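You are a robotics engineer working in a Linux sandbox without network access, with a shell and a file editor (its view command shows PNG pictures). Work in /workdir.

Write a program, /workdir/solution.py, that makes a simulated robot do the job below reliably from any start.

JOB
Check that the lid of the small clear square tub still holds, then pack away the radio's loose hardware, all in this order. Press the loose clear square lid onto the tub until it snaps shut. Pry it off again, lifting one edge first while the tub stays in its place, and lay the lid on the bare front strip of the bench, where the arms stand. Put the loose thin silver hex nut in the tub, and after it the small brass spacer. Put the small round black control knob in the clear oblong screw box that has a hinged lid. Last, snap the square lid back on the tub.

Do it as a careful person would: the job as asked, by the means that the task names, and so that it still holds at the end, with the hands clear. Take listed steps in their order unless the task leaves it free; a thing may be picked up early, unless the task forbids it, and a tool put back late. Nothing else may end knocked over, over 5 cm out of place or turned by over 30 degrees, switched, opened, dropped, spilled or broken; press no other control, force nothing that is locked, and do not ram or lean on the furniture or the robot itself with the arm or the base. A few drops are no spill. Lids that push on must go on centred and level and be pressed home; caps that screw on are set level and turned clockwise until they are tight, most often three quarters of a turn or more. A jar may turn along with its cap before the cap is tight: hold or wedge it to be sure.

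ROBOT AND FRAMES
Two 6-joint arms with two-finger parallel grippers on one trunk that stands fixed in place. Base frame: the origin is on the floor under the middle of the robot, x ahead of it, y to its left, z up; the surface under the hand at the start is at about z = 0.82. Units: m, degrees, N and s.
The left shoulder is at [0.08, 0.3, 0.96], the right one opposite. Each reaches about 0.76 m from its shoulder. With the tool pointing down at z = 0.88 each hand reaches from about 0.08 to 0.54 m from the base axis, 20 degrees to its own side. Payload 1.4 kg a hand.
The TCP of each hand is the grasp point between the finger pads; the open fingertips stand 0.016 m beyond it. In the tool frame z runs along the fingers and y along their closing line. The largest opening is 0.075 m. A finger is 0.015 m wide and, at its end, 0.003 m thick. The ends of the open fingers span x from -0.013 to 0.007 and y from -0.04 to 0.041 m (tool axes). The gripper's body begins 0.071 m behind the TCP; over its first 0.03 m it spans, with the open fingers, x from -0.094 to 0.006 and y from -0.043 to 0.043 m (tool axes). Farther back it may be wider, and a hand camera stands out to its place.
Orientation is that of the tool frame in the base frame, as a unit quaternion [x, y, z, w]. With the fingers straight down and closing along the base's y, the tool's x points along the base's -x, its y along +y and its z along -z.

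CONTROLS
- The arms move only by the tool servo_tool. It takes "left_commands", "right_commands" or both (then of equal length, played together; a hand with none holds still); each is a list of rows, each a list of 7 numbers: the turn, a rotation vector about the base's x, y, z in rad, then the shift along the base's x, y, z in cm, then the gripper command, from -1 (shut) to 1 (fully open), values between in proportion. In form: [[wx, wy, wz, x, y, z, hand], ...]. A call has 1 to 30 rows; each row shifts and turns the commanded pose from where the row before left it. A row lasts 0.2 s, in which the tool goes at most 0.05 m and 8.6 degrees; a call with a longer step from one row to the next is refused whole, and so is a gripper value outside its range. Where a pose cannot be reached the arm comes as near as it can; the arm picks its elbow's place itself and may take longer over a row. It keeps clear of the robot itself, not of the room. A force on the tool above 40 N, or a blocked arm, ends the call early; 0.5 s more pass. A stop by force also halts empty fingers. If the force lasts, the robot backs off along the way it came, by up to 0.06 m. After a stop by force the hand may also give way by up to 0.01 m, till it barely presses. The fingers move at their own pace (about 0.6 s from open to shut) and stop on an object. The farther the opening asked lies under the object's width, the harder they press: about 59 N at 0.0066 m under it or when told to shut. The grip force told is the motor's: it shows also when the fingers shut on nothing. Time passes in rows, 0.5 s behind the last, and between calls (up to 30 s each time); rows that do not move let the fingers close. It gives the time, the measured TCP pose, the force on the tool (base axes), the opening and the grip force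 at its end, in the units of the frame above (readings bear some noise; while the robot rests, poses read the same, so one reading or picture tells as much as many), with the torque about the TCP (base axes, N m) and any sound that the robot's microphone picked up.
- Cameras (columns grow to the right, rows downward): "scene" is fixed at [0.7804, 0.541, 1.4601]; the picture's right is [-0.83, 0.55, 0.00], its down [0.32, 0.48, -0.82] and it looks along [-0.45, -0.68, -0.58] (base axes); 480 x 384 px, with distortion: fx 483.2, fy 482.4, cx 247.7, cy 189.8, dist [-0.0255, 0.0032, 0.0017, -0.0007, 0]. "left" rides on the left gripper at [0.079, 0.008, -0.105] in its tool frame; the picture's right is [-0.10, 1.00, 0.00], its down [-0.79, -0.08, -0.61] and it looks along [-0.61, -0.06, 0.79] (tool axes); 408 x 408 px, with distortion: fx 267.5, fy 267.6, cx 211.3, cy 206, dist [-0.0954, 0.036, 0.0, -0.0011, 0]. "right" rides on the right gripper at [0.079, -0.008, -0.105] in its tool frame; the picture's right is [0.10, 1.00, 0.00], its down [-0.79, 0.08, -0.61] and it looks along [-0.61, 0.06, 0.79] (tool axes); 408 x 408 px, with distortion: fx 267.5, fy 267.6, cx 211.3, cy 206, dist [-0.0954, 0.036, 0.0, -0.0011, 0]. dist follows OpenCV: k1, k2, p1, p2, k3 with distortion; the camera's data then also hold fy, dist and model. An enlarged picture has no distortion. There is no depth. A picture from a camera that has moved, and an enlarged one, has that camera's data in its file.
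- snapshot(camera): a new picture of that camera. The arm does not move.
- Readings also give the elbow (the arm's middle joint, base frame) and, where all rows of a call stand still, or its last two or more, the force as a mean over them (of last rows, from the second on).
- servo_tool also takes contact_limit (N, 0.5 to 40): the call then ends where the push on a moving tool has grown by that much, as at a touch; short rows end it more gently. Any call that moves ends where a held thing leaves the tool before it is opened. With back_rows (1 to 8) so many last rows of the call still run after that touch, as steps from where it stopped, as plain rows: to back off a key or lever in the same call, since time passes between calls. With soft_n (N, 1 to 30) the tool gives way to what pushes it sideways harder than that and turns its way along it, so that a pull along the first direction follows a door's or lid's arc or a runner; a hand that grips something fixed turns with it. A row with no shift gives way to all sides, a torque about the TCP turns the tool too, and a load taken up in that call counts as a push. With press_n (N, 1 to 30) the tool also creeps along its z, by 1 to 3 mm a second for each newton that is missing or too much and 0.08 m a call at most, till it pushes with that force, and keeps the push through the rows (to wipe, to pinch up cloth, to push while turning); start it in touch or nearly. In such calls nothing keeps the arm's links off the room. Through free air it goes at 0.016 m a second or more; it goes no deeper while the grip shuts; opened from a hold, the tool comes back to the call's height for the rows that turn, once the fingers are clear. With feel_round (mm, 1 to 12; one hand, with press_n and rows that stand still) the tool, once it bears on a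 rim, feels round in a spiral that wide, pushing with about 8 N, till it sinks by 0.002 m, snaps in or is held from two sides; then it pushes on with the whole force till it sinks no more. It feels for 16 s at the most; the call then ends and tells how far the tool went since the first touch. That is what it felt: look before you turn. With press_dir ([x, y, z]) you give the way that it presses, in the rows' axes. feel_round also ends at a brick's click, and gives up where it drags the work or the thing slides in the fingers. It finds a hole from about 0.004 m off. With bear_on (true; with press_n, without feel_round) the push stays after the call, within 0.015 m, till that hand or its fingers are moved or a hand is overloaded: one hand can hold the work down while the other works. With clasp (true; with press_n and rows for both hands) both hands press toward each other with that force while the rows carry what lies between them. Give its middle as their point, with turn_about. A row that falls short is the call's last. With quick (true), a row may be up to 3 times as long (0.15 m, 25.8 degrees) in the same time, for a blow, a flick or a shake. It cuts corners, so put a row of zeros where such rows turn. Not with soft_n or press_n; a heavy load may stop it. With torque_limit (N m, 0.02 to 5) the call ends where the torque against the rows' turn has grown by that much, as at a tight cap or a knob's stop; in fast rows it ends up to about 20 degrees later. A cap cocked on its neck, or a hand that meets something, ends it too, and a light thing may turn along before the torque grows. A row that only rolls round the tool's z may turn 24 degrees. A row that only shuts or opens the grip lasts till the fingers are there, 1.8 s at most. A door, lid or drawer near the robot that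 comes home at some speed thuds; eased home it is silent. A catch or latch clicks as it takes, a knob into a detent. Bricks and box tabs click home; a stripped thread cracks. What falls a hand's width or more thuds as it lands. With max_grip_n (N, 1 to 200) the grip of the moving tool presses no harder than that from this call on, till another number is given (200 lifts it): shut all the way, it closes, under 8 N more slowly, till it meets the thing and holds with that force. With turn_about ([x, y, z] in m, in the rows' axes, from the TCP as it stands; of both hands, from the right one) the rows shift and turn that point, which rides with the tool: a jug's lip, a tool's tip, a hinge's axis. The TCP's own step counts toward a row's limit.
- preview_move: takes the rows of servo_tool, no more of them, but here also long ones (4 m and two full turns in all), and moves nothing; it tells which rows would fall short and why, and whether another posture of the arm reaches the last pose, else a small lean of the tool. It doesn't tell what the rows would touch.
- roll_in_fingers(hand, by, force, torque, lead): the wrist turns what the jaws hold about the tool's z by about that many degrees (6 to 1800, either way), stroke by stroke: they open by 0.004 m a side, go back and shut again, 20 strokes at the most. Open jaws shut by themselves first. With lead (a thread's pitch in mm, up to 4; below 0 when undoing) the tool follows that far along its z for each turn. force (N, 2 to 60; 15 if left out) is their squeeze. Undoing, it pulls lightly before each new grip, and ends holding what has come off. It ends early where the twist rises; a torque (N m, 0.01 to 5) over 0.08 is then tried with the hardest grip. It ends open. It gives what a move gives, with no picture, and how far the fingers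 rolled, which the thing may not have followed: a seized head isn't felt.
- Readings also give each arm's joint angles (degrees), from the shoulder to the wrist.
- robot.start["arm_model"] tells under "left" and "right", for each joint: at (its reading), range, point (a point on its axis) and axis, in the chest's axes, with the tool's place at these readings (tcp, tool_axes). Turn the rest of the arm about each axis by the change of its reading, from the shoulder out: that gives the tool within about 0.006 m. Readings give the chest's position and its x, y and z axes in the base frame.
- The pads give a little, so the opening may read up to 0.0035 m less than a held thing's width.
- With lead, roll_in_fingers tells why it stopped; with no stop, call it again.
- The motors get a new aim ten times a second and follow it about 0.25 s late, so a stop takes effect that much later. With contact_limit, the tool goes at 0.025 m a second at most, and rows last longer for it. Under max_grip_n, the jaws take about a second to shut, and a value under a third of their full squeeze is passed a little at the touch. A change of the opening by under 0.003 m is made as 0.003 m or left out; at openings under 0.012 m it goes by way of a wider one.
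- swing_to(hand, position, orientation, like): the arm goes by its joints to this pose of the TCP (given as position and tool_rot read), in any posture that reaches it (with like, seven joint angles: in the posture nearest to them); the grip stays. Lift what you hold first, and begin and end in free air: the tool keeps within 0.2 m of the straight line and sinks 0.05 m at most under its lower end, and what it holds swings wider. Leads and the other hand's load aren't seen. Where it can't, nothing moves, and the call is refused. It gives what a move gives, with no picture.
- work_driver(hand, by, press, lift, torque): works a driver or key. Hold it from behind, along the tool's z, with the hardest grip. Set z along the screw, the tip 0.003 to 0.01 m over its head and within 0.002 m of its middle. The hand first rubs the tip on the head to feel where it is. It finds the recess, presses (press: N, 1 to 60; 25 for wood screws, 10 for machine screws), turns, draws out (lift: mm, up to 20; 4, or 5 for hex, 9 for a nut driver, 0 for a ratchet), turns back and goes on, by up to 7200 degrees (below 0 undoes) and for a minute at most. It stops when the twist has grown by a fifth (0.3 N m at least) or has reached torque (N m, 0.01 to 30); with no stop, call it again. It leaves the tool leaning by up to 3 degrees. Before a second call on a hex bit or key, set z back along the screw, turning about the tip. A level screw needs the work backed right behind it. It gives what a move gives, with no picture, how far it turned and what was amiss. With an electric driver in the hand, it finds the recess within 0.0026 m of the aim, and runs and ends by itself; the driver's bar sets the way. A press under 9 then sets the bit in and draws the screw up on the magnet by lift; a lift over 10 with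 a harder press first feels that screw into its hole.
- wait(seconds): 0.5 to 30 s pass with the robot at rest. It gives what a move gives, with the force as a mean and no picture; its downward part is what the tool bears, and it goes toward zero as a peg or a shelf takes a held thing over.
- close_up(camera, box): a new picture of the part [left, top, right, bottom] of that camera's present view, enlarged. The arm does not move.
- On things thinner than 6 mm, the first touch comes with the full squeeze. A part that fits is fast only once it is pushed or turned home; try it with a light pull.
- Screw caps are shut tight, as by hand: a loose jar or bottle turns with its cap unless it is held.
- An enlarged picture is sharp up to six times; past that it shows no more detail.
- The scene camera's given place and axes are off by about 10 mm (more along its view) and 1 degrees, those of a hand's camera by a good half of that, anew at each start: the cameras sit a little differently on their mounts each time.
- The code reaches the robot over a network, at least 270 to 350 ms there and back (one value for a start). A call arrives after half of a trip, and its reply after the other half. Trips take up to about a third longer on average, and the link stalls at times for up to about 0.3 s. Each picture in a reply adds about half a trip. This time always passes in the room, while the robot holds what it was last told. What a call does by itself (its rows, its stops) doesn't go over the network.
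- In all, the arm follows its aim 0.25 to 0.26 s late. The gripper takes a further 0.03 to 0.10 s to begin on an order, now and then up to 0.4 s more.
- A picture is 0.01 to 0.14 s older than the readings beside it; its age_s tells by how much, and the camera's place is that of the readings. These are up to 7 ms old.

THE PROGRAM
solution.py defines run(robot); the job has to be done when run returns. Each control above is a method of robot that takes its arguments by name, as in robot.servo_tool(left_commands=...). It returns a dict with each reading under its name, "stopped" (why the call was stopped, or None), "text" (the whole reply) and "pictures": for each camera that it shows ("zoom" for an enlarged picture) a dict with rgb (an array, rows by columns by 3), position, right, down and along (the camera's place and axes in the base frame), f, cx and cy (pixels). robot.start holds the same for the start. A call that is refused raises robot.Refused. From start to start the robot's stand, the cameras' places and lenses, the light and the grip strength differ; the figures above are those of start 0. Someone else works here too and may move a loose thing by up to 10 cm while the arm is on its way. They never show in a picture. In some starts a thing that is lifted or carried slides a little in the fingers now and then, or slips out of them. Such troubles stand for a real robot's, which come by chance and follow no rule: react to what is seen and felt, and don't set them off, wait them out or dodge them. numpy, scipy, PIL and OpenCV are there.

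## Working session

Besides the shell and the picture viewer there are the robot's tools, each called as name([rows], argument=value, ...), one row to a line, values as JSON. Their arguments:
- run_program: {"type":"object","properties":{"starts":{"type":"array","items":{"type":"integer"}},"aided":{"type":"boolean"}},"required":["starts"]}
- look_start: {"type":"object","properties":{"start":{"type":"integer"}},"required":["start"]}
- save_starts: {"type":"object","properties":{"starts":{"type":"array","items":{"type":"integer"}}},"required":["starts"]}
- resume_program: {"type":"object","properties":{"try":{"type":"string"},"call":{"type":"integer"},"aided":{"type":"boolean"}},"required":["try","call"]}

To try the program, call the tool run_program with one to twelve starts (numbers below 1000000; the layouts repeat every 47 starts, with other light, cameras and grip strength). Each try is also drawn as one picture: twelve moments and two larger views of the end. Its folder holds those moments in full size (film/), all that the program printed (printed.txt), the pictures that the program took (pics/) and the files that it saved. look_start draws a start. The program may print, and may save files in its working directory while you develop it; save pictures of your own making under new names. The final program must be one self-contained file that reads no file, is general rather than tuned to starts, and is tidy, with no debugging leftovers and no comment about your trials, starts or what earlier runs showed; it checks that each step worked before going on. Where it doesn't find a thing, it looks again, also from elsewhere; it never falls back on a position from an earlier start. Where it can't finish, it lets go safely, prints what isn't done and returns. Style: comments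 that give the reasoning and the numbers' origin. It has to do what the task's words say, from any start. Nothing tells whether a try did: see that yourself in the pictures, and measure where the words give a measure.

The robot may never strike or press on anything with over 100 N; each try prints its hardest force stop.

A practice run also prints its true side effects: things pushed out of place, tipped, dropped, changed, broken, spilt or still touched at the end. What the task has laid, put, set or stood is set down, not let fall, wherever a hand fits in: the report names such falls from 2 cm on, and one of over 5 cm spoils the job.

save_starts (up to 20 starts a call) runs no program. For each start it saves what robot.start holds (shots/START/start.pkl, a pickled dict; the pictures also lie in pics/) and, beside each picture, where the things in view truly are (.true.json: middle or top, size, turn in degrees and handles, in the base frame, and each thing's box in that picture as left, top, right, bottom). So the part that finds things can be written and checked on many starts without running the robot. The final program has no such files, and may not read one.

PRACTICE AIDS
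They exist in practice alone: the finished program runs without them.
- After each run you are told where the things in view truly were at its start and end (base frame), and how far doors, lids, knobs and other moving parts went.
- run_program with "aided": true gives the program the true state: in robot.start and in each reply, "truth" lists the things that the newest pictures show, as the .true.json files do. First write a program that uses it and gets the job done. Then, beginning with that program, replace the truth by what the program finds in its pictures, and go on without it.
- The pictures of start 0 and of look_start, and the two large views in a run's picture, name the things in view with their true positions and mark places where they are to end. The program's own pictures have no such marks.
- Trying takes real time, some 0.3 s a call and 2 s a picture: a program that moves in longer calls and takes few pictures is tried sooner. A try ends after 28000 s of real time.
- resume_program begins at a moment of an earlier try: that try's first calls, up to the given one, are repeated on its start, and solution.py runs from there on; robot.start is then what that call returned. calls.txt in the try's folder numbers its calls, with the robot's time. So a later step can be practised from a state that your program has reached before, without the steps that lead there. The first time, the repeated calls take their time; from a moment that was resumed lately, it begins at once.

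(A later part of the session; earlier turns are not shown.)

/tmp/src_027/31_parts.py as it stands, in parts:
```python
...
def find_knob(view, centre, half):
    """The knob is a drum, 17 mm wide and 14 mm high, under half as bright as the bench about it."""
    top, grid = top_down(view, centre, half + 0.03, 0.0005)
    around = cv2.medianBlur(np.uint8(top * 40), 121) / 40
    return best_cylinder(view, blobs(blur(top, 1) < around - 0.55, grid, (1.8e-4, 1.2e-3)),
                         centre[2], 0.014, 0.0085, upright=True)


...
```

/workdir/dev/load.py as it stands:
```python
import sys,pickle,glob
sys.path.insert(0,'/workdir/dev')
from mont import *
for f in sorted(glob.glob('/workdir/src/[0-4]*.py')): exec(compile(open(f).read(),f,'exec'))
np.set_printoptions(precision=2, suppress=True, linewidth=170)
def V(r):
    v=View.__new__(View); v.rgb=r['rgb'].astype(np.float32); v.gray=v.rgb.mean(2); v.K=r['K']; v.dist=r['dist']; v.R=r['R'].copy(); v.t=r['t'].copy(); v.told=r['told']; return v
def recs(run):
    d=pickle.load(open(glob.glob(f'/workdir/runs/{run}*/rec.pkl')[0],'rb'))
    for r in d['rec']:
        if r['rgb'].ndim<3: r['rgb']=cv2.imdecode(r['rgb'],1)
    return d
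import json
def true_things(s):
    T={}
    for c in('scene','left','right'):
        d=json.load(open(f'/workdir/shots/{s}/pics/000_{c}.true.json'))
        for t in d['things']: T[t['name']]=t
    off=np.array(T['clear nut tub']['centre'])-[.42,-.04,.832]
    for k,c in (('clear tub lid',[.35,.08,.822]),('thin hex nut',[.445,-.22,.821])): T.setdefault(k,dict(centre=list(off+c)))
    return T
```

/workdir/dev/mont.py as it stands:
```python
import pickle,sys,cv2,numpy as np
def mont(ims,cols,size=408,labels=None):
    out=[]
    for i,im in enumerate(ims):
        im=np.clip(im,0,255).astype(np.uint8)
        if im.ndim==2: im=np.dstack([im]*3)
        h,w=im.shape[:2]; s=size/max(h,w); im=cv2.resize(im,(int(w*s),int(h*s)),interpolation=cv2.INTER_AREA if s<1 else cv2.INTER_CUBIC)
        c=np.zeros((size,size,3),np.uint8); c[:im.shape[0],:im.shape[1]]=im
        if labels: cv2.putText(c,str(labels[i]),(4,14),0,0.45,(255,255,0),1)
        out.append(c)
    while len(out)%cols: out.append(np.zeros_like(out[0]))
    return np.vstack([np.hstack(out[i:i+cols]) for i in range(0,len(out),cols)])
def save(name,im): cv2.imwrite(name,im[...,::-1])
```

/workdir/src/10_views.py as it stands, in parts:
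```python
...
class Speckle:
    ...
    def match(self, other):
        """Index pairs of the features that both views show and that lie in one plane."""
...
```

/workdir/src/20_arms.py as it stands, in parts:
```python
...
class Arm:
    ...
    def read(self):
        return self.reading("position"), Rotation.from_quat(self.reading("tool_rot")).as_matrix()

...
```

```bash
cd /workdir; sed -n '/STEP 2/,/STEP 3/p' runs/030_start8/printed.txt | cut -c1-250 | grep -v " push .*|" | head -50; grep " push .*|" runs/030_start8/printed.txt | cut -c1-290 | tail -7; echo; sed -n '/STEP 3/,/STEP 4/p' runs/030_start13/printed.txt | cut -c1-200
```

```text
#86 146s === STEP 2 pry the lid off and lay it on the front strip real 335
   #88 156s at l [532.8 -27.8 908.5] h-86 l45 tip73.0 miss [ 1.1  0.2 -0.5] [ 0.  -0.5  0.1]
   #90 156s see shut tub ok 0.82 [535.7 -76.1 845.2] y4.3 rise-0.9 [true [532. -76. 843.] y-177.0 t0 z[0.841, 0.845]]
   #92 162s NOT LOCATED r [ 537.3 -119.6  900.4] h95 l47 tip65.3
   #93 162s see shut tub NO 0.00 [536.2 -59.4 845.2] y56.0 rise0.0 [true [532. -76. 843.] y-177.0 t0 z[0.841, 0.845]]
   #93 162s see shut tub NO 0.00 [672.4 -57.1 845.2] y1.0 rise1.4 [true [532. -76. 843.] y-177.0 t0 z[0.841, 0.845]]
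   #93 162s FIND shut tub
   #94 162s see shut tub NO 0.44 [ 464.1 -109.3  845.2] y12.5 rise21.1 [true [532. -76. 843.] y-177.0 t0 z[0.841, 0.845]]
   #97 174s see shut tub ok 1.00 [535.9 -76.5 845.2] y4.2 rise-9.1 [true [532. -76. 843.] y-177.0 t0 z[0.841, 0.845]]
Trouble while trying to pry the lid off and lay it on the front strip: the tub has been moved.
   #100 183s at l [531.4 -29.4 911.3] h-85 l45 tip75.8 miss [-0.9 -0.9  2.2] [-0.3 -0.3  0.3]
   #102 183s see shut tub ok 0.89 [535.9 -76.1 845.2] y4.4 rise-1.1 [true [532. -76. 843.] y-177.0 t0 z[0.841, 0.845]]
   #104 188s NOT LOCATED r [ 537.3 -122.7  900.8] h94 l47 tip65.7
   #105 188s see shut tub NO 0.00 [536.6 -54.4 845.2] y48.0 rise0.0 [true [532. -76. 843.] y-177.0 t0 z[0.841, 0.845]]
   #105 188s see shut tub NO 0.00 [671.3 -62.5 845.2] y90.3 rise-1.2 [true [532. -76. 843.] y-177.0 t0 z[0.841, 0.845]]
   #105 188s FIND shut tub
   #106 188s see shut tub NO 0.35 [408.2 -11.6 845.2] y39.8 rise-6.3 [true [532. -76. 843.] y-177.0 t0 z[0.841, 0.845]]
   #109 201s see shut tub ok 1.00 [535.9 -76.5 845.2] y4.2 rise-9.0 [true [532. -76. 843.] y-177.0 t0 z[0.841, 0.845]]
Trouble while trying to pry the lid off and lay it on the front strip: the tub has been moved.
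   #112 210s at l [535.4 -28.2 911.5] h-86 l45 tip75.9 miss [3.  0.4 2.4] [ 0.  -0.5  0.2]
   #114 210s see shut tub ok 0.83 [535.9 -76.2 845.2] y4.3 rise-0.7 [true [532. -76. 843.] y-177.0 t0 z[0.841, 0.845]]
   #117 216s see shut tub ok 0.84 [535.7 -79.  845.2] y4.4 rise-0.9 [true [532. -76. 843.] y-177.0 t0 z[0.841, 0.845]]
   #119 220s move l 2 [ -2.1  -1.4 -40.2] miss [0.7 0.3 3.3] F [-3.8  2.3 -2.8]
   #126 228s settle l True [-0.6  0.6 -1. ] [-0.2  0.1  0.2]
   #136 240s settle r True [0.2 0.8 0.9] [ 0.5 -0.3 -0.1]
   #137 242s grip 0 gap 62.2 l [534.3 -48.2 854.9] h-85 l46 tip19.5 F [ 0.  -0.6  0.9]
   #138 248s grip 0 gap 63.8 r [ 533.7 -102.2  844.9] h94 l47 tip9.8 F [-4.  -1.   1.9]
   #143 256s HEARD pop
Trouble while trying to pry the lid off and lay it on the front strip: the left arm cannot reach [ 0.5 -0.   0.9].
   #144 258s push l [542.7 -44.  860.5] h-84 l46 tip25.0 F[ 8.7 -3.9 -1.9] T[-0.4  0.3  1.5] g62.2 [true [545. -71. 837.] y-85.0 t6 z[0.821, 0.852]] [true [543. -70. 849.] y-175.0 t1 z[0.846, 0.852]]
   #146 260s push r [539.4 -97.9 847. ] h95 l48 tip12.1 F[2.3 0.3 2.7] T[-0.1 -1.8  1.3] g61.9 [true [538. -70. 835.] y-85.0 t3 z[0.821, 0.848]] [true [536. -70. 847.] y-176.0 t0 z[0.844, 0.849]]
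   #150 265s move r 2 [ 1.3  0.3 46.1] miss [-0.5  1.6  1. ] F [ 7.7  0.1 -0.8]
   #155 276s at l [381.1 -48.  849.3] h-85 l45 tip13.8 miss [-0.4  1.  -2.2] [0.1 0.1 0. ]
   #158 279s release lid est [382.4 -79.9 823.4] [true [380. -74. 826.] y-176.0 t0 z[0.823, 0.828]]
   #162 288s FIND lid
   #163 288s see lid ok 1.00 [384.6 -78.2 824.5] y5.2 rise-5.9 [true [380. -75. 822.] y-176.0 t0 z[0.82, 0.824]]
#163 288s === STEP 3 put the nut in the tub real 613
   #139 249s push r [ 534.2 -101.7  844.8] h94 l47 tip9.8 F[-6.9 -0.8  2.3] T[ 0.7  0.6 -1.1] g63.6 | l [533.8 -48.4 854.8] h-85 l45 tip19.3 F[-4.   2.1 -0.3] T[-0.4 -1.6  0.3] g62.2 
   #140 251s push r [ 534.3 -100.8  845.2] h94 l47 tip10.2 F[-4.8 -1.   2.1] T[0.2 3.6 0.9] g63.6 | l [533.7 -48.2 854.9] h-85 l45 tip19.3 F[ 3.4 -2.   0.3] T[ 0.6 -3.   0. ] g62.2 
   #141 252s push r [ 535.2 -102.2  845.3] h94 l47 tip10.3 F[-3.9 -0.7  0.1] T[-0.6  4.2  0.7] g63.6 | l [533.1 -48.6 854.2] h-85 l46 tip18.7 F[ 5.2 -3.7  1.5] T[ 1.2 -4.6  0. ] g62.2 
   #142 254s push r [ 535.2 -101.3  845.2] h94 l47 tip10.1 F[-4.  -0.4  2.4] T[-1.1  6.2  1.3] g63.6 | l [532.7 -48.5 854.2] h-85 l46 tip18.7 F[ 7.2 -3.2  0.4] T[ 1.2 -6.1 -0.5] g62.2 
   #143 256s push r [537.8 -97.4 846.4] h96 l47 tip11.5 F[-7.8 -0.5  0.2] T[-0.3  0.5 -0.1] g61.9 | l [531.6 -43.4 857. ] h-83 l46 tip21.5 F[-4.   3.5  0.2] T[ 0.3 -1.7  0.9] g62.2 

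#128 223s === STEP 3 put the nut in the tub real 510
   #128 223s grip plan nut right (0, 30, 0.014)
   #130 232s at r [ 521.3 -219.1  883.6] h2 l30 tip46.7 miss [0.4 1.8 1.7] [0.1 0.2 0.2]
   #132 232s see nut ok 0.95 [ 510.3 -220.6  822. ] y1.8 rise0.0 [true [ 495. -220.  821.] y-90.0 t0 z[0.82, 0.822]]
   #133 236s grip 28 gap 28.6 r [ 521.9 -216.5  885.3] h2 l30 tip48.5 F [ 0.3 -0.3  0.3]
   #135 239s settle r True [ 0.9 -0.6 -0.1] [-0.2  0.1  0. ]
   #137 243s grip 0 gap 15.0 r [ 509.  -219.7  837.4] h2 l31 tip0.6 F [-1.1 -0.2  3.4]
   #139 248s STOPPED stopped in row 7 (right hand): the held thing left the tool; the commanded pose is now the measured one
   text: stopped in row 7 (right hand): the held thing left the tool; the commanded pose is now the measured one
Trouble while trying to put the nut in the tub: stopped in row 7 (right hand): the held thing left the tool; the commanded pose is now the measured one.
   #140 248s release nut est [491.4 -42.2 866.4] [true [478. -54. 822.] y11.0 t180 z[0.821, 0.823]]
   #141 250s grip 12 gap 11.9 r [490.1 -42.  882.7] h1 l31 tip45.9 F [ 0.1  0.5 -0.1]
#144 257s === STEP 4 put the spacer in the tub real 564
```

```bash
cd /workdir; cat > dev/knobv.py <<'E'
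exec(open('/workdir/dev/load.py').read())
import re
ims=[];tags=[]
for run in sys.argv[1:]:
    R=recs(run)['rec']
    for r in R:
        k=r['truth'].get('spare control knob'); b=r['truth'].get('clear screw box')
        if r['tag'].endswith('zooms') and k and k['centre'][0]>.65 and k['centre'][2]<.835:
            v=V(r); s=find_knob(v,np.r_[b['centre'][:2],.827],.04); ims.append(r['rgb']); tags.append(f"{run[9:]} {s.score:.2f} {(s.centre-k['centre'])[:2]*1e3}"); break
R=recs('030_start8')['rec']
for r in R:
    if re.match(r'(92|93|117)\D',r['tag']): ims.append(r['rgb']); tags.append(r['tag'])
save('m0.png',mont(ims,4,375,tags))
E
python3 dev/knobv.py 030_start13 030_start6 030_start8 030_start11 030_start14 029_start5 029_start7 028_start3 028_start24
```

```text
(no output)
```

View /workdir/m0.png

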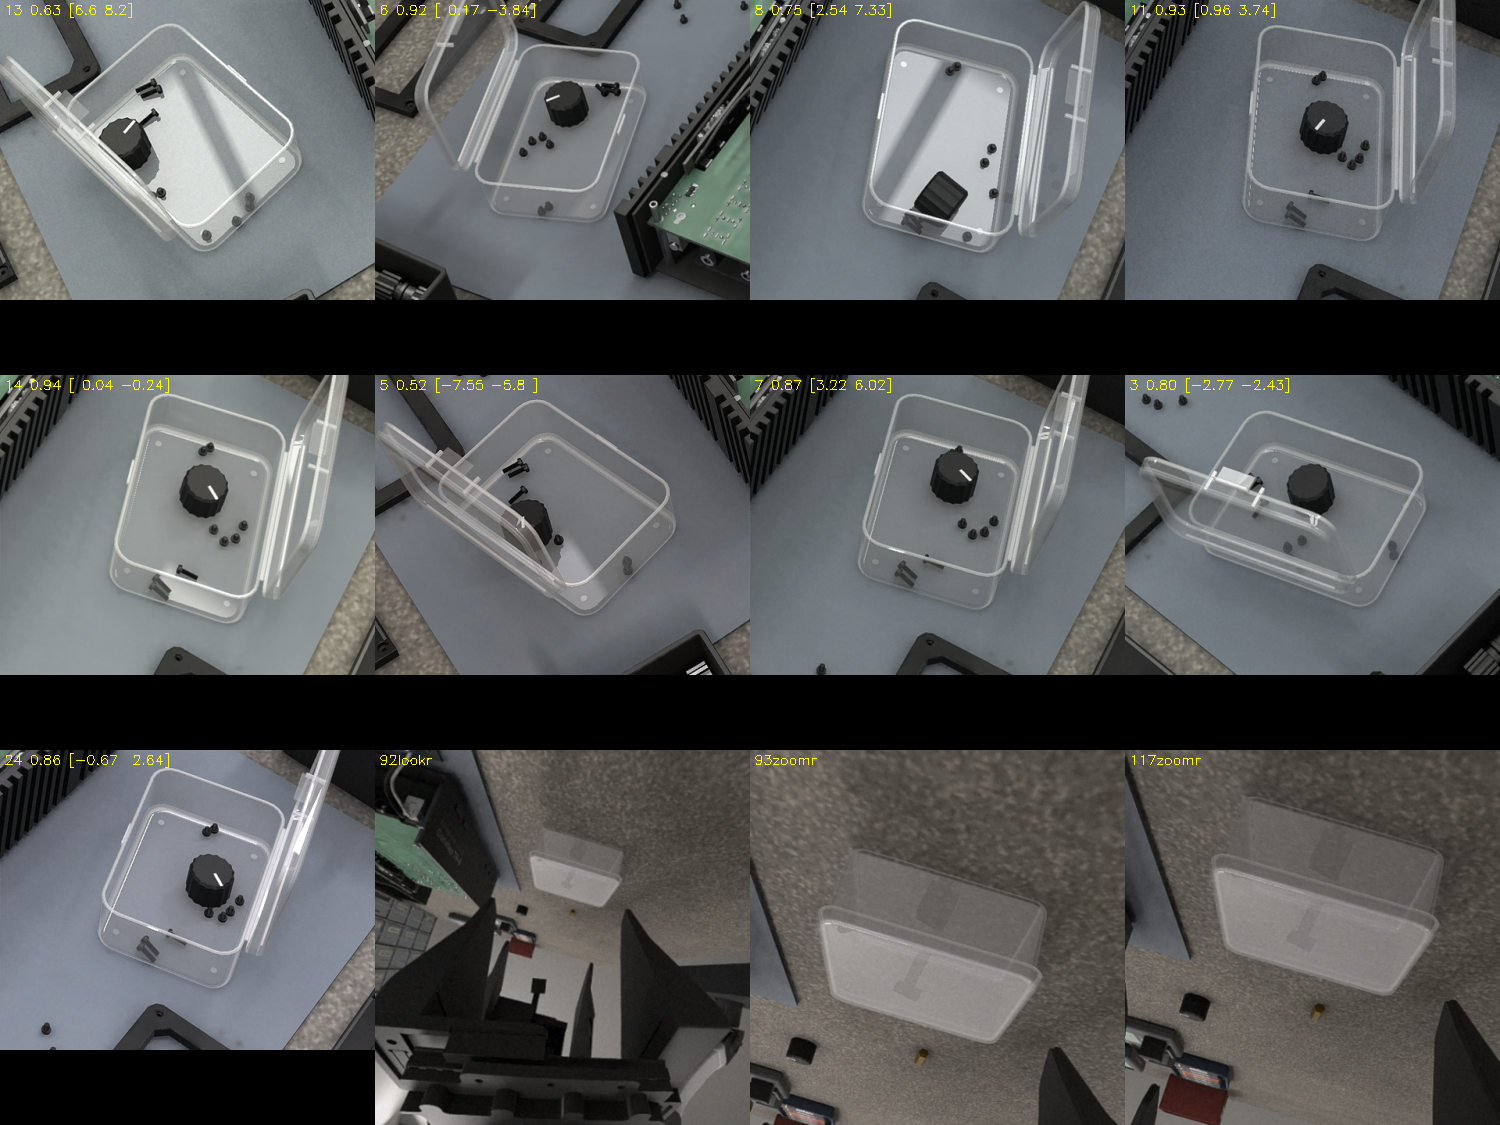

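```bash
cd /workdir; ls; wc -l src/*.py dev/*.py; cat mk.sh
```

```text
__pycache__
base0.py
dev
m0.png
m1.png
mk.sh
o9.txt
pics
runs
shots
solution.py
src
start0
tab.py
   202 src/10_views.py
   333 src/20_arms.py
   143 src/30_things.py
   110 src/31_parts.py
   100 src/35_room.py
   588 src/40_job.py
    79 dev/ba.py
    32 dev/carve.py
    17 dev/det.py
    21 dev/drop.py
    23 dev/fit.py
    17 dev/fit2.py
    21 dev/fric.py
    15 dev/fric2.py
    24 dev/grid.py
    45 dev/head.py
    40 dev/kin.py
    13 dev/knobv.py
    11 dev/lidc.py
    16 dev/lidc2.py
    21 dev/load.py
   100 dev/log.py
    13 dev/mont.py
    13 dev/p1.py
    23 dev/p2.py
    22 dev/p3.py
    29 dev/p4.py
    10 dev/p5.py
    10 dev/pops.py
    27 dev/pry_reach.py
    43 dev/reach.py
    41 dev/reach2.py
    24 dev/reach3.py
     5 dev/see.py
    32 dev/t1.py
    12 dev/t2.py
    61 dev/t3.py
    37 dev/t4.py
    29 dev/tips.py
    14 dev/tips2.py
  2416 total
#!/bin/bash
# mk.sh [dev settings]  -> dev build;   mk.sh final -> clean build
cd /workdir
if [ "$1" = final ]; then cat src/[0-4]*.py > solution.py; else cat src/[0-4]*.py dev/log.py > solution.py; echo "$1" >> solution.py; fi
python3 -m py_compile solution.py
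```

```bash
cd /workdir; cat src/0*.py 2>/dev/null; cat src/10_views.py src/20_arms.py
```

```text
from contextlib import suppress
from itertools import product

import cv2
import numpy as np
from scipy import ndimage
from scipy.optimize import differential_evolution, least_squares
from scipy.spatial.transform import Rotation

BENCH = 0.82                 # height of the bench top; the map is built on this plane
UP = np.array([0.0, 0.0, 1.0])


class Failed(Exception):
    """A step cannot be finished; the message says why."""


def turn(vector):
    return Rotation.from_rotvec(vector).as_matrix()


def turn_between(a, b):
    """The rotation vector, in base axes, that takes orientation a to b."""
    return Rotation.from_matrix(b @ a.T).as_rotvec()


def about(axis, degrees):
    return Rotation.from_euler(axis, degrees, degrees=True).as_matrix()


def tool_axes(yaw=0.0, lean=0.0):
    """Fingers down, then leaning `lean` degrees so that they point towards the heading `yaw`.
    The closing line stays level and across that heading."""
    return about("z", yaw) @ about("y", -lean) @ np.diag([-1.0, 1.0, -1.0])


def heading(vector):
    return np.degrees(np.arctan2(vector[1], vector[0]))


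def nearest_angle(angle, wanted, period):
    """The angle equal to `angle` modulo `period` that lies nearest to `wanted`."""
    return wanted + (angle - wanted + period / 2) % period - period / 2


def blur(image, sigma):
    return cv2.GaussianBlur(image, (0, 0), sigma)


# ------------------------------------------------------------------ pictures

class View:
    """A picture with its camera: axes R (right, down, along as columns) and place t."""

    def __init__(self, picture, pose=None):
        self.rgb = picture["rgb"].astype(np.float32)
        self.gray = self.rgb.mean(axis=2)
        self.K = np.array([[picture["f"], 0, picture["cx"]],
                           [0, picture.get("fy", picture["f"]), picture["cy"]], [0, 0, 1.0]])
        self.dist = np.array(picture.get("dist", np.zeros(5)), float)
        axes = np.c_[picture["right"], picture["down"], picture["along"]]
        self.told = Rotation.from_matrix(axes).as_matrix(), np.array(picture["position"], float)
        self.R, self.t = pose or self.told

    def project(self, points):
        local = (points - self.t) @ self.R
        depth = np.maximum(local[..., 2], 1e-3)
        # The lens model holds only inside the picture; the clip keeps far points outside of it.
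        x, y = np.clip(local[..., 0] / depth, -2, 2), np.clip(local[..., 1] / depth, -2, 2)
        k1, k2, p1, p2, _ = self.dist
        r2 = x * x + y * y
        radial = 1 + k1 * r2 + k2 * r2 * r2
        u = x * radial + 2 * p1 * x * y + p2 * (r2 + 2 * x * x)
        v = y * radial + 2 * p2 * x * y + p1 * (r2 + 2 * y * y)
        return np.stack([u * self.K[0, 0] + self.K[0, 2], v * self.K[1, 1] + self.K[1, 2]], -1)

    def sample(self, image, points):
        """Values of an image of this view at a 2-D array of points in space; 0 outside."""
        uv = self.project(points).astype(np.float32)
        return cv2.remap(image, uv[..., 0], uv[..., 1], cv2.INTER_LINEAR)

    def ground(self, z=BENCH):
        """Where the middle of the view meets the plane z. For a hand camera, whose lower half
        the gripper fills, the middle of the upper half."""
        ray = self.R @ np.linalg.solve(self.K, [self.gray.shape[1] / 2, self.gray.shape[0] * 0.35, 1])
        return self.t + ray * (z - self.t[2]) / min(ray[2], -0.2)


def level_grid(centre, half, step):
    """Points of a level square patch about `centre`: columns run along x, rows along y."""
    ticks = np.arange(-half, half + step / 2, step)
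    x, y = np.meshgrid(ticks, ticks)
    return np.stack([x, y, np.zeros_like(x)], -1) + centre


def meet_bench(R, t, rays):
    """Where camera rays meet the bench; R and t may be one pose or one for each ray."""
    world = np.einsum("...ij,...j->...i", R, rays)
    return t[..., :2] + world[:, :2] * (BENCH - t[..., 2:]) / world[:, 2:]


class Speckle:
    """The bench's speckle in one view, as SIFT features of its top-down projection."""
    STEP = 0.0005            # about the hand cameras' pixel on the bench

    def __init__(self, view):
        self.view = view
        grid = level_grid(view.ground(), 0.16, self.STEP)
        top = view.sample(view.gray, grid)
        # Equalise the contrast, and leave out the dark gripper and what lies outside the picture.
        lit = (top > 0.45 * np.percentile(top[top > 0], 80)).astype(np.uint8)
        detail = (top - blur(top, 5)) / (blur(top, 5) + 10)
        detail /= np.sqrt(blur(detail ** 2, 8)) + 0.01
        points, self.words = cv2.SIFT_create(3000, contrastThreshold=0.02).detectAndCompute(
            np.clip(128 + 40 * detail, 0, 255).astype(np.uint8), cv2.erode(lit, np.ones((15, 15))))
        pixels = np.array([p.pt for p in points]).reshape(-1, 2)
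        self.rays = (grid[0, 0] + np.c_[pixels * self.STEP, np.zeros(len(pixels))] - view.t) @ view.R

    def places(self):
        return meet_bench(self.view.R, self.view.t, self.rays)

    def match(self, other):
        """Index pairs of the features that both views show and that lie in one plane."""
        none = np.zeros((0, 2), int)
        if min(len(self.rays), len(other.rays)) < 20:
            return none
        here, there = self.places(), other.places()
        pairs = np.array([(a.queryIdx, a.trainIdx)
                          for a, b in cv2.BFMatcher().knnMatch(self.words, other.words, k=2)
                          if a.distance < 0.8 * b.distance], int).reshape(-1, 2)
        # 6 degrees of reading error at 0.3 m, in both views: more than that is a false match.
        pairs = pairs[np.linalg.norm(here[pairs[:, 0]] - there[pairs[:, 1]], axis=1) < 0.06]
        if len(pairs) < 20:
            return none
        _, fits = cv2.findHomography(here[pairs[:, 0]] * 1e3, there[pairs[:, 1]] * 1e3, cv2.RANSAC, 0.6)
        return pairs[fits.ravel() > 0] if fits is not None and fits.sum() >= 20 else none


class BenchMap:
    """Speckle features of the bench in a few views whose poses agree with each other.

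    The joint readings are off by millimetres and degrees. Any later picture that shows some of the
    same speckle gives its camera's true pose over the bench to a few tenths of a millimetre."""

    def __init__(self):
        self.frames = []
        self.shared = None                           # places on the bench that two views have shown

    def build(self, views):
        """Adjust the views' poses until each speckle lies at one place, seen from all of them."""
        frames = [Speckle(view) for view in views]
        links = [(i, j, a.match(b)[::4]) for i, a in enumerate(frames) for j, b in enumerate(frames[:i])
                 if np.linalg.norm(a.view.ground() - b.view.ground()) < 0.25]
        links = [link for link in links if len(link[2])]
        if not links:
            raise Failed("the hand cameras show no bench texture to measure against")
        first = np.concatenate([np.full(len(m), i) for i, _, m in links])
        second = np.concatenate([np.full(len(m), j) for _, j, m in links])
        rays1 = np.concatenate([frames[i].rays[m[:, 0]] for i, _, m in links])
        rays2 = np.concatenate([frames[j].rays[m[:, 1]] for _, j, m in links])
        R0, t0 = np.array([v.R for v in views]), np.array([v.t for v in views])

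        def poses(x):
            x = x.reshape(-1, 6)
            return turn(x[:, :3]) @ R0, t0 + x[:, 3:]

        def misfit(x):
            R, t = poses(x)
            apart = meet_bench(R[first], t[first], rays1) - meet_bench(R[second], t[second], rays2)
            # As an angle (1 mrad is a quarter pixel), so that a smaller map is no better fit.
            apart /= (t[first, 2:] + t[second, 2:]) / 2 - BENCH
            return np.r_[apart.ravel() / 0.001, (x.reshape(-1, 6) / np.repeat([0.1, 0.01], 3)).ravel()]

        x = least_squares(misfit, np.zeros(6 * len(views)), x_scale="jac").x
        x = least_squares(misfit, x, x_scale="jac", loss="soft_l1", f_scale=2).x
        for view, R, t in zip(views, *poses(x)):
            view.R, view.t = R, t
        self.frames = [frames[i] for i in sorted({*first, *second})]
        self.shared = np.concatenate([frames[i].places()[m[:, 0]] for i, _, m in links])

    def rescale(self, factor, about_point):
        for frame in self.frames:
            frame.view.t = about_point + (frame.view.t - about_point) * factor

    def locate(self, view):
        """Correct the view's pose by the speckle that it shows. Tells whether that worked."""
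        if not self.frames:
            return False
        new = Speckle(view)
        rays, places = [], []
        for frame in sorted(self.frames, key=lambda f: np.linalg.norm(f.view.ground() - view.ground()))[:3]:
            pairs = new.match(frame)
            rays.append(new.rays[pairs[:, 0]])
            places.append(frame.places()[pairs[:, 1]])
        rays, places = np.concatenate(rays), np.concatenate(places)
        # A small or narrow patch of speckle leaves the camera's tilt open.
        if len(rays) < 40 or np.sqrt(np.linalg.eigvalsh(np.cov(places.T))[0]) < 0.008:
            return False
        x = least_squares(lambda x: (meet_bench(turn(x[:3]) @ view.R, view.t + x[3:], rays) - places).ravel(),
                          np.zeros(6), x_scale="jac", loss="soft_l1", f_scale=0.0003).x
        view.R, view.t = turn(x[:3]) @ view.R, view.t + x[3:]
        return True


# ------------------------------------------------------------------ arms

OPEN = 0.075                 # the largest opening
TIP = 0.016                  # the fingertips stand this far beyond the TCP ...
TIP_HALF = 0.006             # ... and end in an edge that runs this far to either side along the tool's x
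# How far friction keeps each joint behind its command: the median over many moves.
DEAD_BAND = np.radians([0.22, 0.58, 0.4, 0.3, 0.3, 0.25])
STIFFNESS = np.array([80, 80, 80, 10, 10, 10.0])     # N m/rad, from pressing on the bench
SHOULDER = np.eye(6)[1]


def ramp(change, count):
    return np.linspace(0, change, count + 1)[1:]


def damped_solve(jacobian, step):
    return np.linalg.solve(jacobian.T @ jacobian + 1e-6 * np.eye(6), jacobian.T @ step)


class Link:
    """The connection to the robot, with its newest readings and what it has heard."""

    def __init__(self, robot):
        self.robot, self.readings, self.heard = robot, robot.start, ""

    def call(self, name, **arguments):
        reply = getattr(self.robot, name)(**arguments)
        if "left_position" in reply:
            self.readings = reply
        self.heard += str(reply.get("heard", "")) + " "
        return reply


class Kinematics:
    """One arm's chain as robot.start describes it. Angles are in rad."""

    def __init__(self, model, chest):
        self.used = [i for i, axis in enumerate(model["axis"]) if any(axis)]
        self.at = np.radians(model["at"])[self.used]
        self.low, self.high = np.radians(model["range"])[self.used].T
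        self.axes = np.array(model["axis"])[self.used]
        self.axes /= np.linalg.norm(self.axes, axis=1, keepdims=True)
        self.points = np.array(model["point"])[self.used] + chest
        self.tcp = np.array(model["tcp"]) + chest
        self.tool = Rotation.from_matrix(np.transpose(model["tool_axes"])).as_matrix()
        # The elbow is straight at 14 degrees; beyond, the arm would fold the other way.
        self.low[2] = np.radians(15)

    def forward(self, q):
        """The TCP, the tool's axes, and the Jacobian (rows: shift, then turn)."""
        R, t, axes, points = np.eye(3), np.zeros(3), [], []
        for axis, point, step in zip(self.axes, self.points, turn(self.axes * (q - self.at)[:, None])):
            axes.append(R @ axis)
            points.append(R @ point + t)
            R, t = R @ step, t + R @ (point - step @ point)
        tcp = R @ self.tcp + t
        return tcp, R @ self.tool, np.c_[np.cross(axes, tcp - np.array(points)), axes].T

    def inverse(self, p, R, q=None):
        """Joint angles within the limits that give this pose, or None."""
        q = self.at if q is None else q
        for _ in range(60):
            here, axes, jacobian = self.forward(q)
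            miss = np.r_[p - here, turn_between(axes, R)]
            if np.abs(miss).max() < 2e-5:
                return q
            step = damped_solve(jacobian, miss)
            q = np.clip(q + step / max(1, np.abs(step).max() / 0.3), self.low, self.high)
        return None

    def many(self, postures):
        """The TCP and the tool's axes for each row of joint angles."""
        R, t = np.eye(3), np.zeros(3)
        for axis, point, angles in zip(self.axes, self.points, (postures - self.at).T):
            step = turn(axis * angles[:, None])
            R, t = R @ step, t + (R @ (point - step @ point)[..., None])[..., 0]
        return R @ self.tcp + t, R @ self.tool


def find_fingertip(view, side):
    """Where the outline of an open finger ends, on the plane of the tips. `view` is in tool axes."""
    step = 0.0001
    grid = level_grid(np.array([0.004, side * 0.039, TIP]), 0.018, step)
    patch = view.sample(view.gray, grid)
    dark, light = np.percentile(patch, 4), np.percentile(patch[:, 200:], 60)
    _, labels, stats, _ = cv2.connectedComponentsWithStats((blur(patch, 2) < (dark + light) / 2).astype(np.uint8))
    finger = labels == 1 + np.argmax(stats[1:, cv2.CC_STAT_AREA])
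    end = np.flatnonzero(finger.sum(axis=0) >= 10)[-1]
    return grid[0, 0] + np.array([end, np.nonzero(finger[:, max(end - 20, 0):end + 1])[0].mean(), 0]) * step


class Arm:
    """One arm. All poses that go in and out are true ones over the bench map, not readings."""

    def __init__(self, name, link, bench):
        self.name, self.link, self.bench = name, link, bench
        self.side = 1 if name == "left" else -1
        self.chain = Kinematics(link.readings["arm_model"][name], np.array(link.readings["chest position"]))
        self.opening, self.load = OPEN, None
        self.wound = np.zeros(6)                     # how far the joints are wound up to push
        self.slack = np.zeros(6)                     # command minus reading of each joint
        self.errors = []                             # (regressors, true minus read pose) at each picture
        self.weights, self.rest = np.zeros(15), np.zeros(6)
        p, R = self.read()
        told_R, told_t = View(link.readings["pictures"][name]).told
        self.camera = R.T @ told_R, R.T @ (told_t - p)   # in tool axes

    # ---- readings

    def reading(self, what):
        return np.array(self.link.readings[f"{self.name}_{what}"], float)

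    def read(self):
        return self.reading("position"), Rotation.from_quat(self.reading("tool_rot")).as_matrix()

    def joints(self):
        """The joint angles; they are told to 0.1 degrees only, so the finer pose refines them."""
        told = np.radians(self.reading("joint angles"))[self.chain.used]
        p, R = self.read()
        here, axes, jacobian = self.chain.forward(told)
        return told + damped_solve(jacobian, np.r_[p - here, turn_between(axes, R)])

    def gap(self):
        return float(self.reading("finger_gap"))

    def regressors(self, q):
        """How the true pose departs from the read one for: an offset in each joint, sag in the three
        that bear weight, a shift of the whole arm, and a turn of the hand. Scaled to likely sizes."""
        p, R, jacobian = self.chain.forward(q)
        weight_torque = np.r_[-UP, np.cross(R @ [-0.044, 0, -0.12], -UP)] @ jacobian
        return np.c_[jacobian * 0.03, (jacobian * weight_torque)[:, 1:4] * 0.05,
                     np.eye(6, 3) * 0.01, np.r_[np.zeros((3, 3)), R] * 0.01]

    def error(self, q):
        return self.regressors(q) @ self.weights + self.rest

    def pose(self):
        p, R = self.read()
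        error = self.error(self.joints())
        return p + error[:3], turn(error[3:]) @ R

    def pose_at(self, q):
        p, R, _ = self.chain.forward(q)
        error = self.error(q)
        return p + error[:3], turn(error[3:]) @ R

    def posture(self, p, R):
        """The joint angles at which the tool truly has this pose, or None."""
        q = self.joints()
        for _ in range(3):
            error = self.error(q)
            q = self.chain.inverse(p - error[:3], turn(-error[3:]) @ R, q)
            if q is None:
                break
        return q

    def room(self, p, R):
        """Degrees that the joint nearest to its end has left at this pose; -1 if out of reach."""
        q = self.posture(p, R)
        return -1 if q is None else np.degrees(np.minimum(q - self.chain.low, self.chain.high - q).min())

    # ---- pictures

    def snapshot(self):
        """A picture, posed by the readings as corrected so far."""
        p, R = self.pose()
        picture = self.link.call("snapshot", camera=self.name)["pictures"][self.name]
        return View(picture, (R @ self.camera[0], p + R @ self.camera[1]))

    def look(self):
        """A picture, posed by the bench map where that can be done; the arm learns from it."""
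        view = self.snapshot()
        view.located = self.bench.locate(view)
        if view.located:
            self.learn(view, self.joints(), *self.read())
        return view

    def zoom(self, view, centre, radius):
        """An enlarged picture around a point, from where `view` was just taken."""
        return zoom(self.link, self.name, view, centre, radius)

    def learn(self, view, q, read_p, read_R):
        """Refit the error model, and make it exact at the pose of this newest picture."""
        R = view.R @ self.camera[0].T
        error = np.r_[view.t - R @ self.camera[1] - read_p, turn_between(read_R, R)]
        self.errors.append((self.regressors(q), error))
        A, b = (np.concatenate([entry[k] / (POSE_NOISE[:, None] if k == 0 else POSE_NOISE)
                                for entry in self.errors]) for k in (0, 1))
        self.weights = np.linalg.solve(A.T @ A + np.eye(A.shape[1]), A.T @ b)
        self.rest = error - self.regressors(q) @ self.weights

    def calibrate_camera(self):
        """Find where the camera truly sits on the hand, from the open fingertips in its picture."""
        view = self.snapshot()
        view.R, view.t = R, t = self.camera
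        close = self.zoom(view, np.array([0.004, 0, TIP]), 0.062)
        seen = (np.array([find_fingertip(close, side) for side in (-1, 1)]) - t) @ R
        # The outline ends at this corner of a finger: the mean over many mounts of the camera.
        corners = np.array([[0.0066, side * (self.gap() / 2 + 0.0018), 0.014] for side in (-1, 1)])

        def misfit(x):
            local = (corners - t - x[3:]) @ turn(x[:3]) @ R
            return np.r_[(local[:, :2] / local[:, 2:] - seen[:, :2] / seen[:, 2:]).ravel() / 0.001,
                         x / np.repeat([0.006, 0.005], 3)]

        x = least_squares(misfit, np.zeros(6), x_scale=0.01).x
        self.camera = turn(x[:3]) @ R, t + x[3:]

    # ---- moves

    def rows(self, path):
        """The rows that take the joints' commands along a path, which counts from where they are now."""
        poses = list(zip(*self.chain.many(self.joints() + self.slack + np.r_[np.zeros((1, 6)), path])))
        grip = float(np.clip(2 * self.opening / OPEN - 1, -1, 1))
        return [[*map(float, turn_between(a[1], b[1])), *map(float, (b[0] - a[0]) * 100), grip]
                for a, b in zip(poses, poses[1:])]

    def take_up(self, ahead, share):
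        """What each joint's command must gain before that joint starts to move towards `ahead`."""
        sign = np.sign(ahead) * (np.abs(ahead) > np.radians(0.05))
        return sign * np.clip(share * DEAD_BAND - sign * self.slack, 0, 3 * DEAD_BAND)

    def winding(self, force, point, torque=0):
        """The path that adds a force, acting at a point of the work, and a torque to what the arm exerts.

        The joints are springs. A command straight into the work would push mostly sideways and bend
        the soft wrist, so each joint is wound up by just the torque that is needed of it."""
        jacobian = self.chain.forward(self.joints())[2]
        wind = np.r_[force, np.cross(point - self.pose()[0], force) + torque] @ jacobian / STIFFNESS
        wind += np.clip(self.take_up(wind, 0.6), -np.abs(wind), np.abs(wind))
        self.wound += wind
        return ramp(wind, 3)

    def unwinding(self):
        """The path that takes all pushes back."""
        wound, self.wound = self.wound, np.zeros(6)
        return ramp(-wound, 6)

    def drive(self, goal, pace=0.02, touching=False):
        """Take all joints evenly to a posture; over 5 cm, the tool's way is straight to 1 mm.

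        A move through free air that ends 5 mm off is made once more, unless it is held up from below."""
        for _ in range(2):
            start = self.joints()
            ahead = goal - start
            tenths = np.array(self.rows(ramp(ahead, 10)))
            count = 10 * max(np.linalg.norm(tenths[:, :3], axis=1).max() / 4,
                             np.linalg.norm(tenths[:, 3:6], axis=1).max() / 100) / pace
            play({self: np.linspace(0, ahead, int(count) + 2) + self.take_up(ahead, 1.0)})
            if touching:
                return
            # The slack is only reckoned, never read. A joint that has slid freely trails its command
            # by about the dead band, which keeps the reckoning from drifting.
            slid = np.sign(ahead) * (self.joints() - start) > np.radians(0.5)
            self.slack = np.clip(self.slack, -2 * DEAD_BAND, 2 * DEAD_BAND)
            self.slack += slid * (np.sign(ahead) * DEAD_BAND - self.slack) / 2
            left = self.chain.forward(goal)[0] - self.read()[0]
            if np.linalg.norm(left) < max(0.005, -1.4 * left[2]):
                return

    def reach(self, p, R):
        goal = self.posture(p, R)
        if goal is None:
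            raise Failed(f"the {self.name} arm cannot reach {np.round(p, 3)}")
        return goal

    def move(self, p, R, **options):
        self.drive(self.reach(p, R), **options)

    def raised(self, q, rise):
        """The posture that has the tool so much higher; at the end of reach, by the shoulder alone."""
        p, R, jacobian = self.chain.forward(q)
        higher = self.chain.inverse(p + UP * rise, R, q)
        return q + SHOULDER * rise / jacobian[2, 1] if higher is None else higher

    def miss(self, p, R):
        here, axes = self.pose()
        return np.r_[p - here, turn_between(axes, R)]

    def settle(self, p, R, flat=0.0005, high=0.0015, degrees=0.5, tries=12):
        """Creep up on a nearby pose until within the tolerances; tells whether it got there.

        The joints stick and slip by a few tenths of a degree, at random, so this takes small steps
        that leave alone what is good enough already, and stops at the first good reading."""
        tolerance = np.r_[flat, flat, high, np.full(3, np.radians(degrees))]
        for _ in range(tries):
            miss = self.miss(p, R) / tolerance
            if np.abs(miss).max() < 1:
                return True
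            jacobian = self.chain.forward(self.joints())[2]
            # Slack that friction does not explain means that the hand bears on something.
            if np.linalg.norm(jacobian[:3] @ (self.slack - np.clip(self.slack, -DEAD_BAND, DEAD_BAND))) > 0.012:
                break
            scaled = jacobian / tolerance[:, None]
            # Joints with much friction are spared, and steps fall 30 % short: a slip overshoots.
            ahead = 0.7 * np.linalg.solve(scaled.T @ scaled + np.diag((DEAD_BAND / 4.4e-5) ** 2), scaled.T @ miss)
            play({self: [ahead + self.take_up(ahead, 0.6)]})
        return np.abs(self.miss(p, R) / tolerance).max() < 1

    def grip(self, opening, **options):
        self.opening = opening
        play({self: np.zeros((2, 6))}, **options)


def play(paths, **options):
    """Send the path of one arm, or of both together, and keep account of each joint's slack."""
    commands = {arm: arm.joints() + arm.slack + path[-1] for arm, path in paths.items()}
    rows = {f"{arm.name}_commands": arm.rows(path) for arm, path in paths.items()}
    link, count = next((arm.link, len(path)) for arm, path in paths.items())
    for first in range(0, count, 30):
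        stopped = link.call("servo_tool", **{key: rows[key][first:first + 30] for key in rows}, **options)["stopped"]
        if stopped:                                  # the command is then set to the reading
            for arm in paths:
                arm.slack, arm.wound = np.zeros(6), np.zeros(6)
            raise Failed(stopped)
    for arm, command in commands.items():
        arm.slack = command - arm.joints()


POSE_NOISE = np.repeat([0.0005, 0.003], 3)       # what play in the joints leaves unexplained: m, rad


def zoom(link, camera, view, centre, radius):
    """An enlarged picture of the ball about `centre`, posed as `view`, the camera's present one."""
    height, width = view.gray.shape
    u, v = view.project(centre)
    half = np.clip(view.K[0, 0] * radius / ((centre - view.t) @ view.R[:, 2]), height / 12, height / 2 - 1)
    wide = half * width / height
    u, v = np.clip(u, wide, width - 1 - wide), np.clip(v, half, height - 1 - half)
    box = [int(u - wide), int(v - half), int(u + wide), int(v + half)]
    return View(link.call("close_up", camera=camera, box=box)["pictures"]["zoom"], (view.R, view.t))
```

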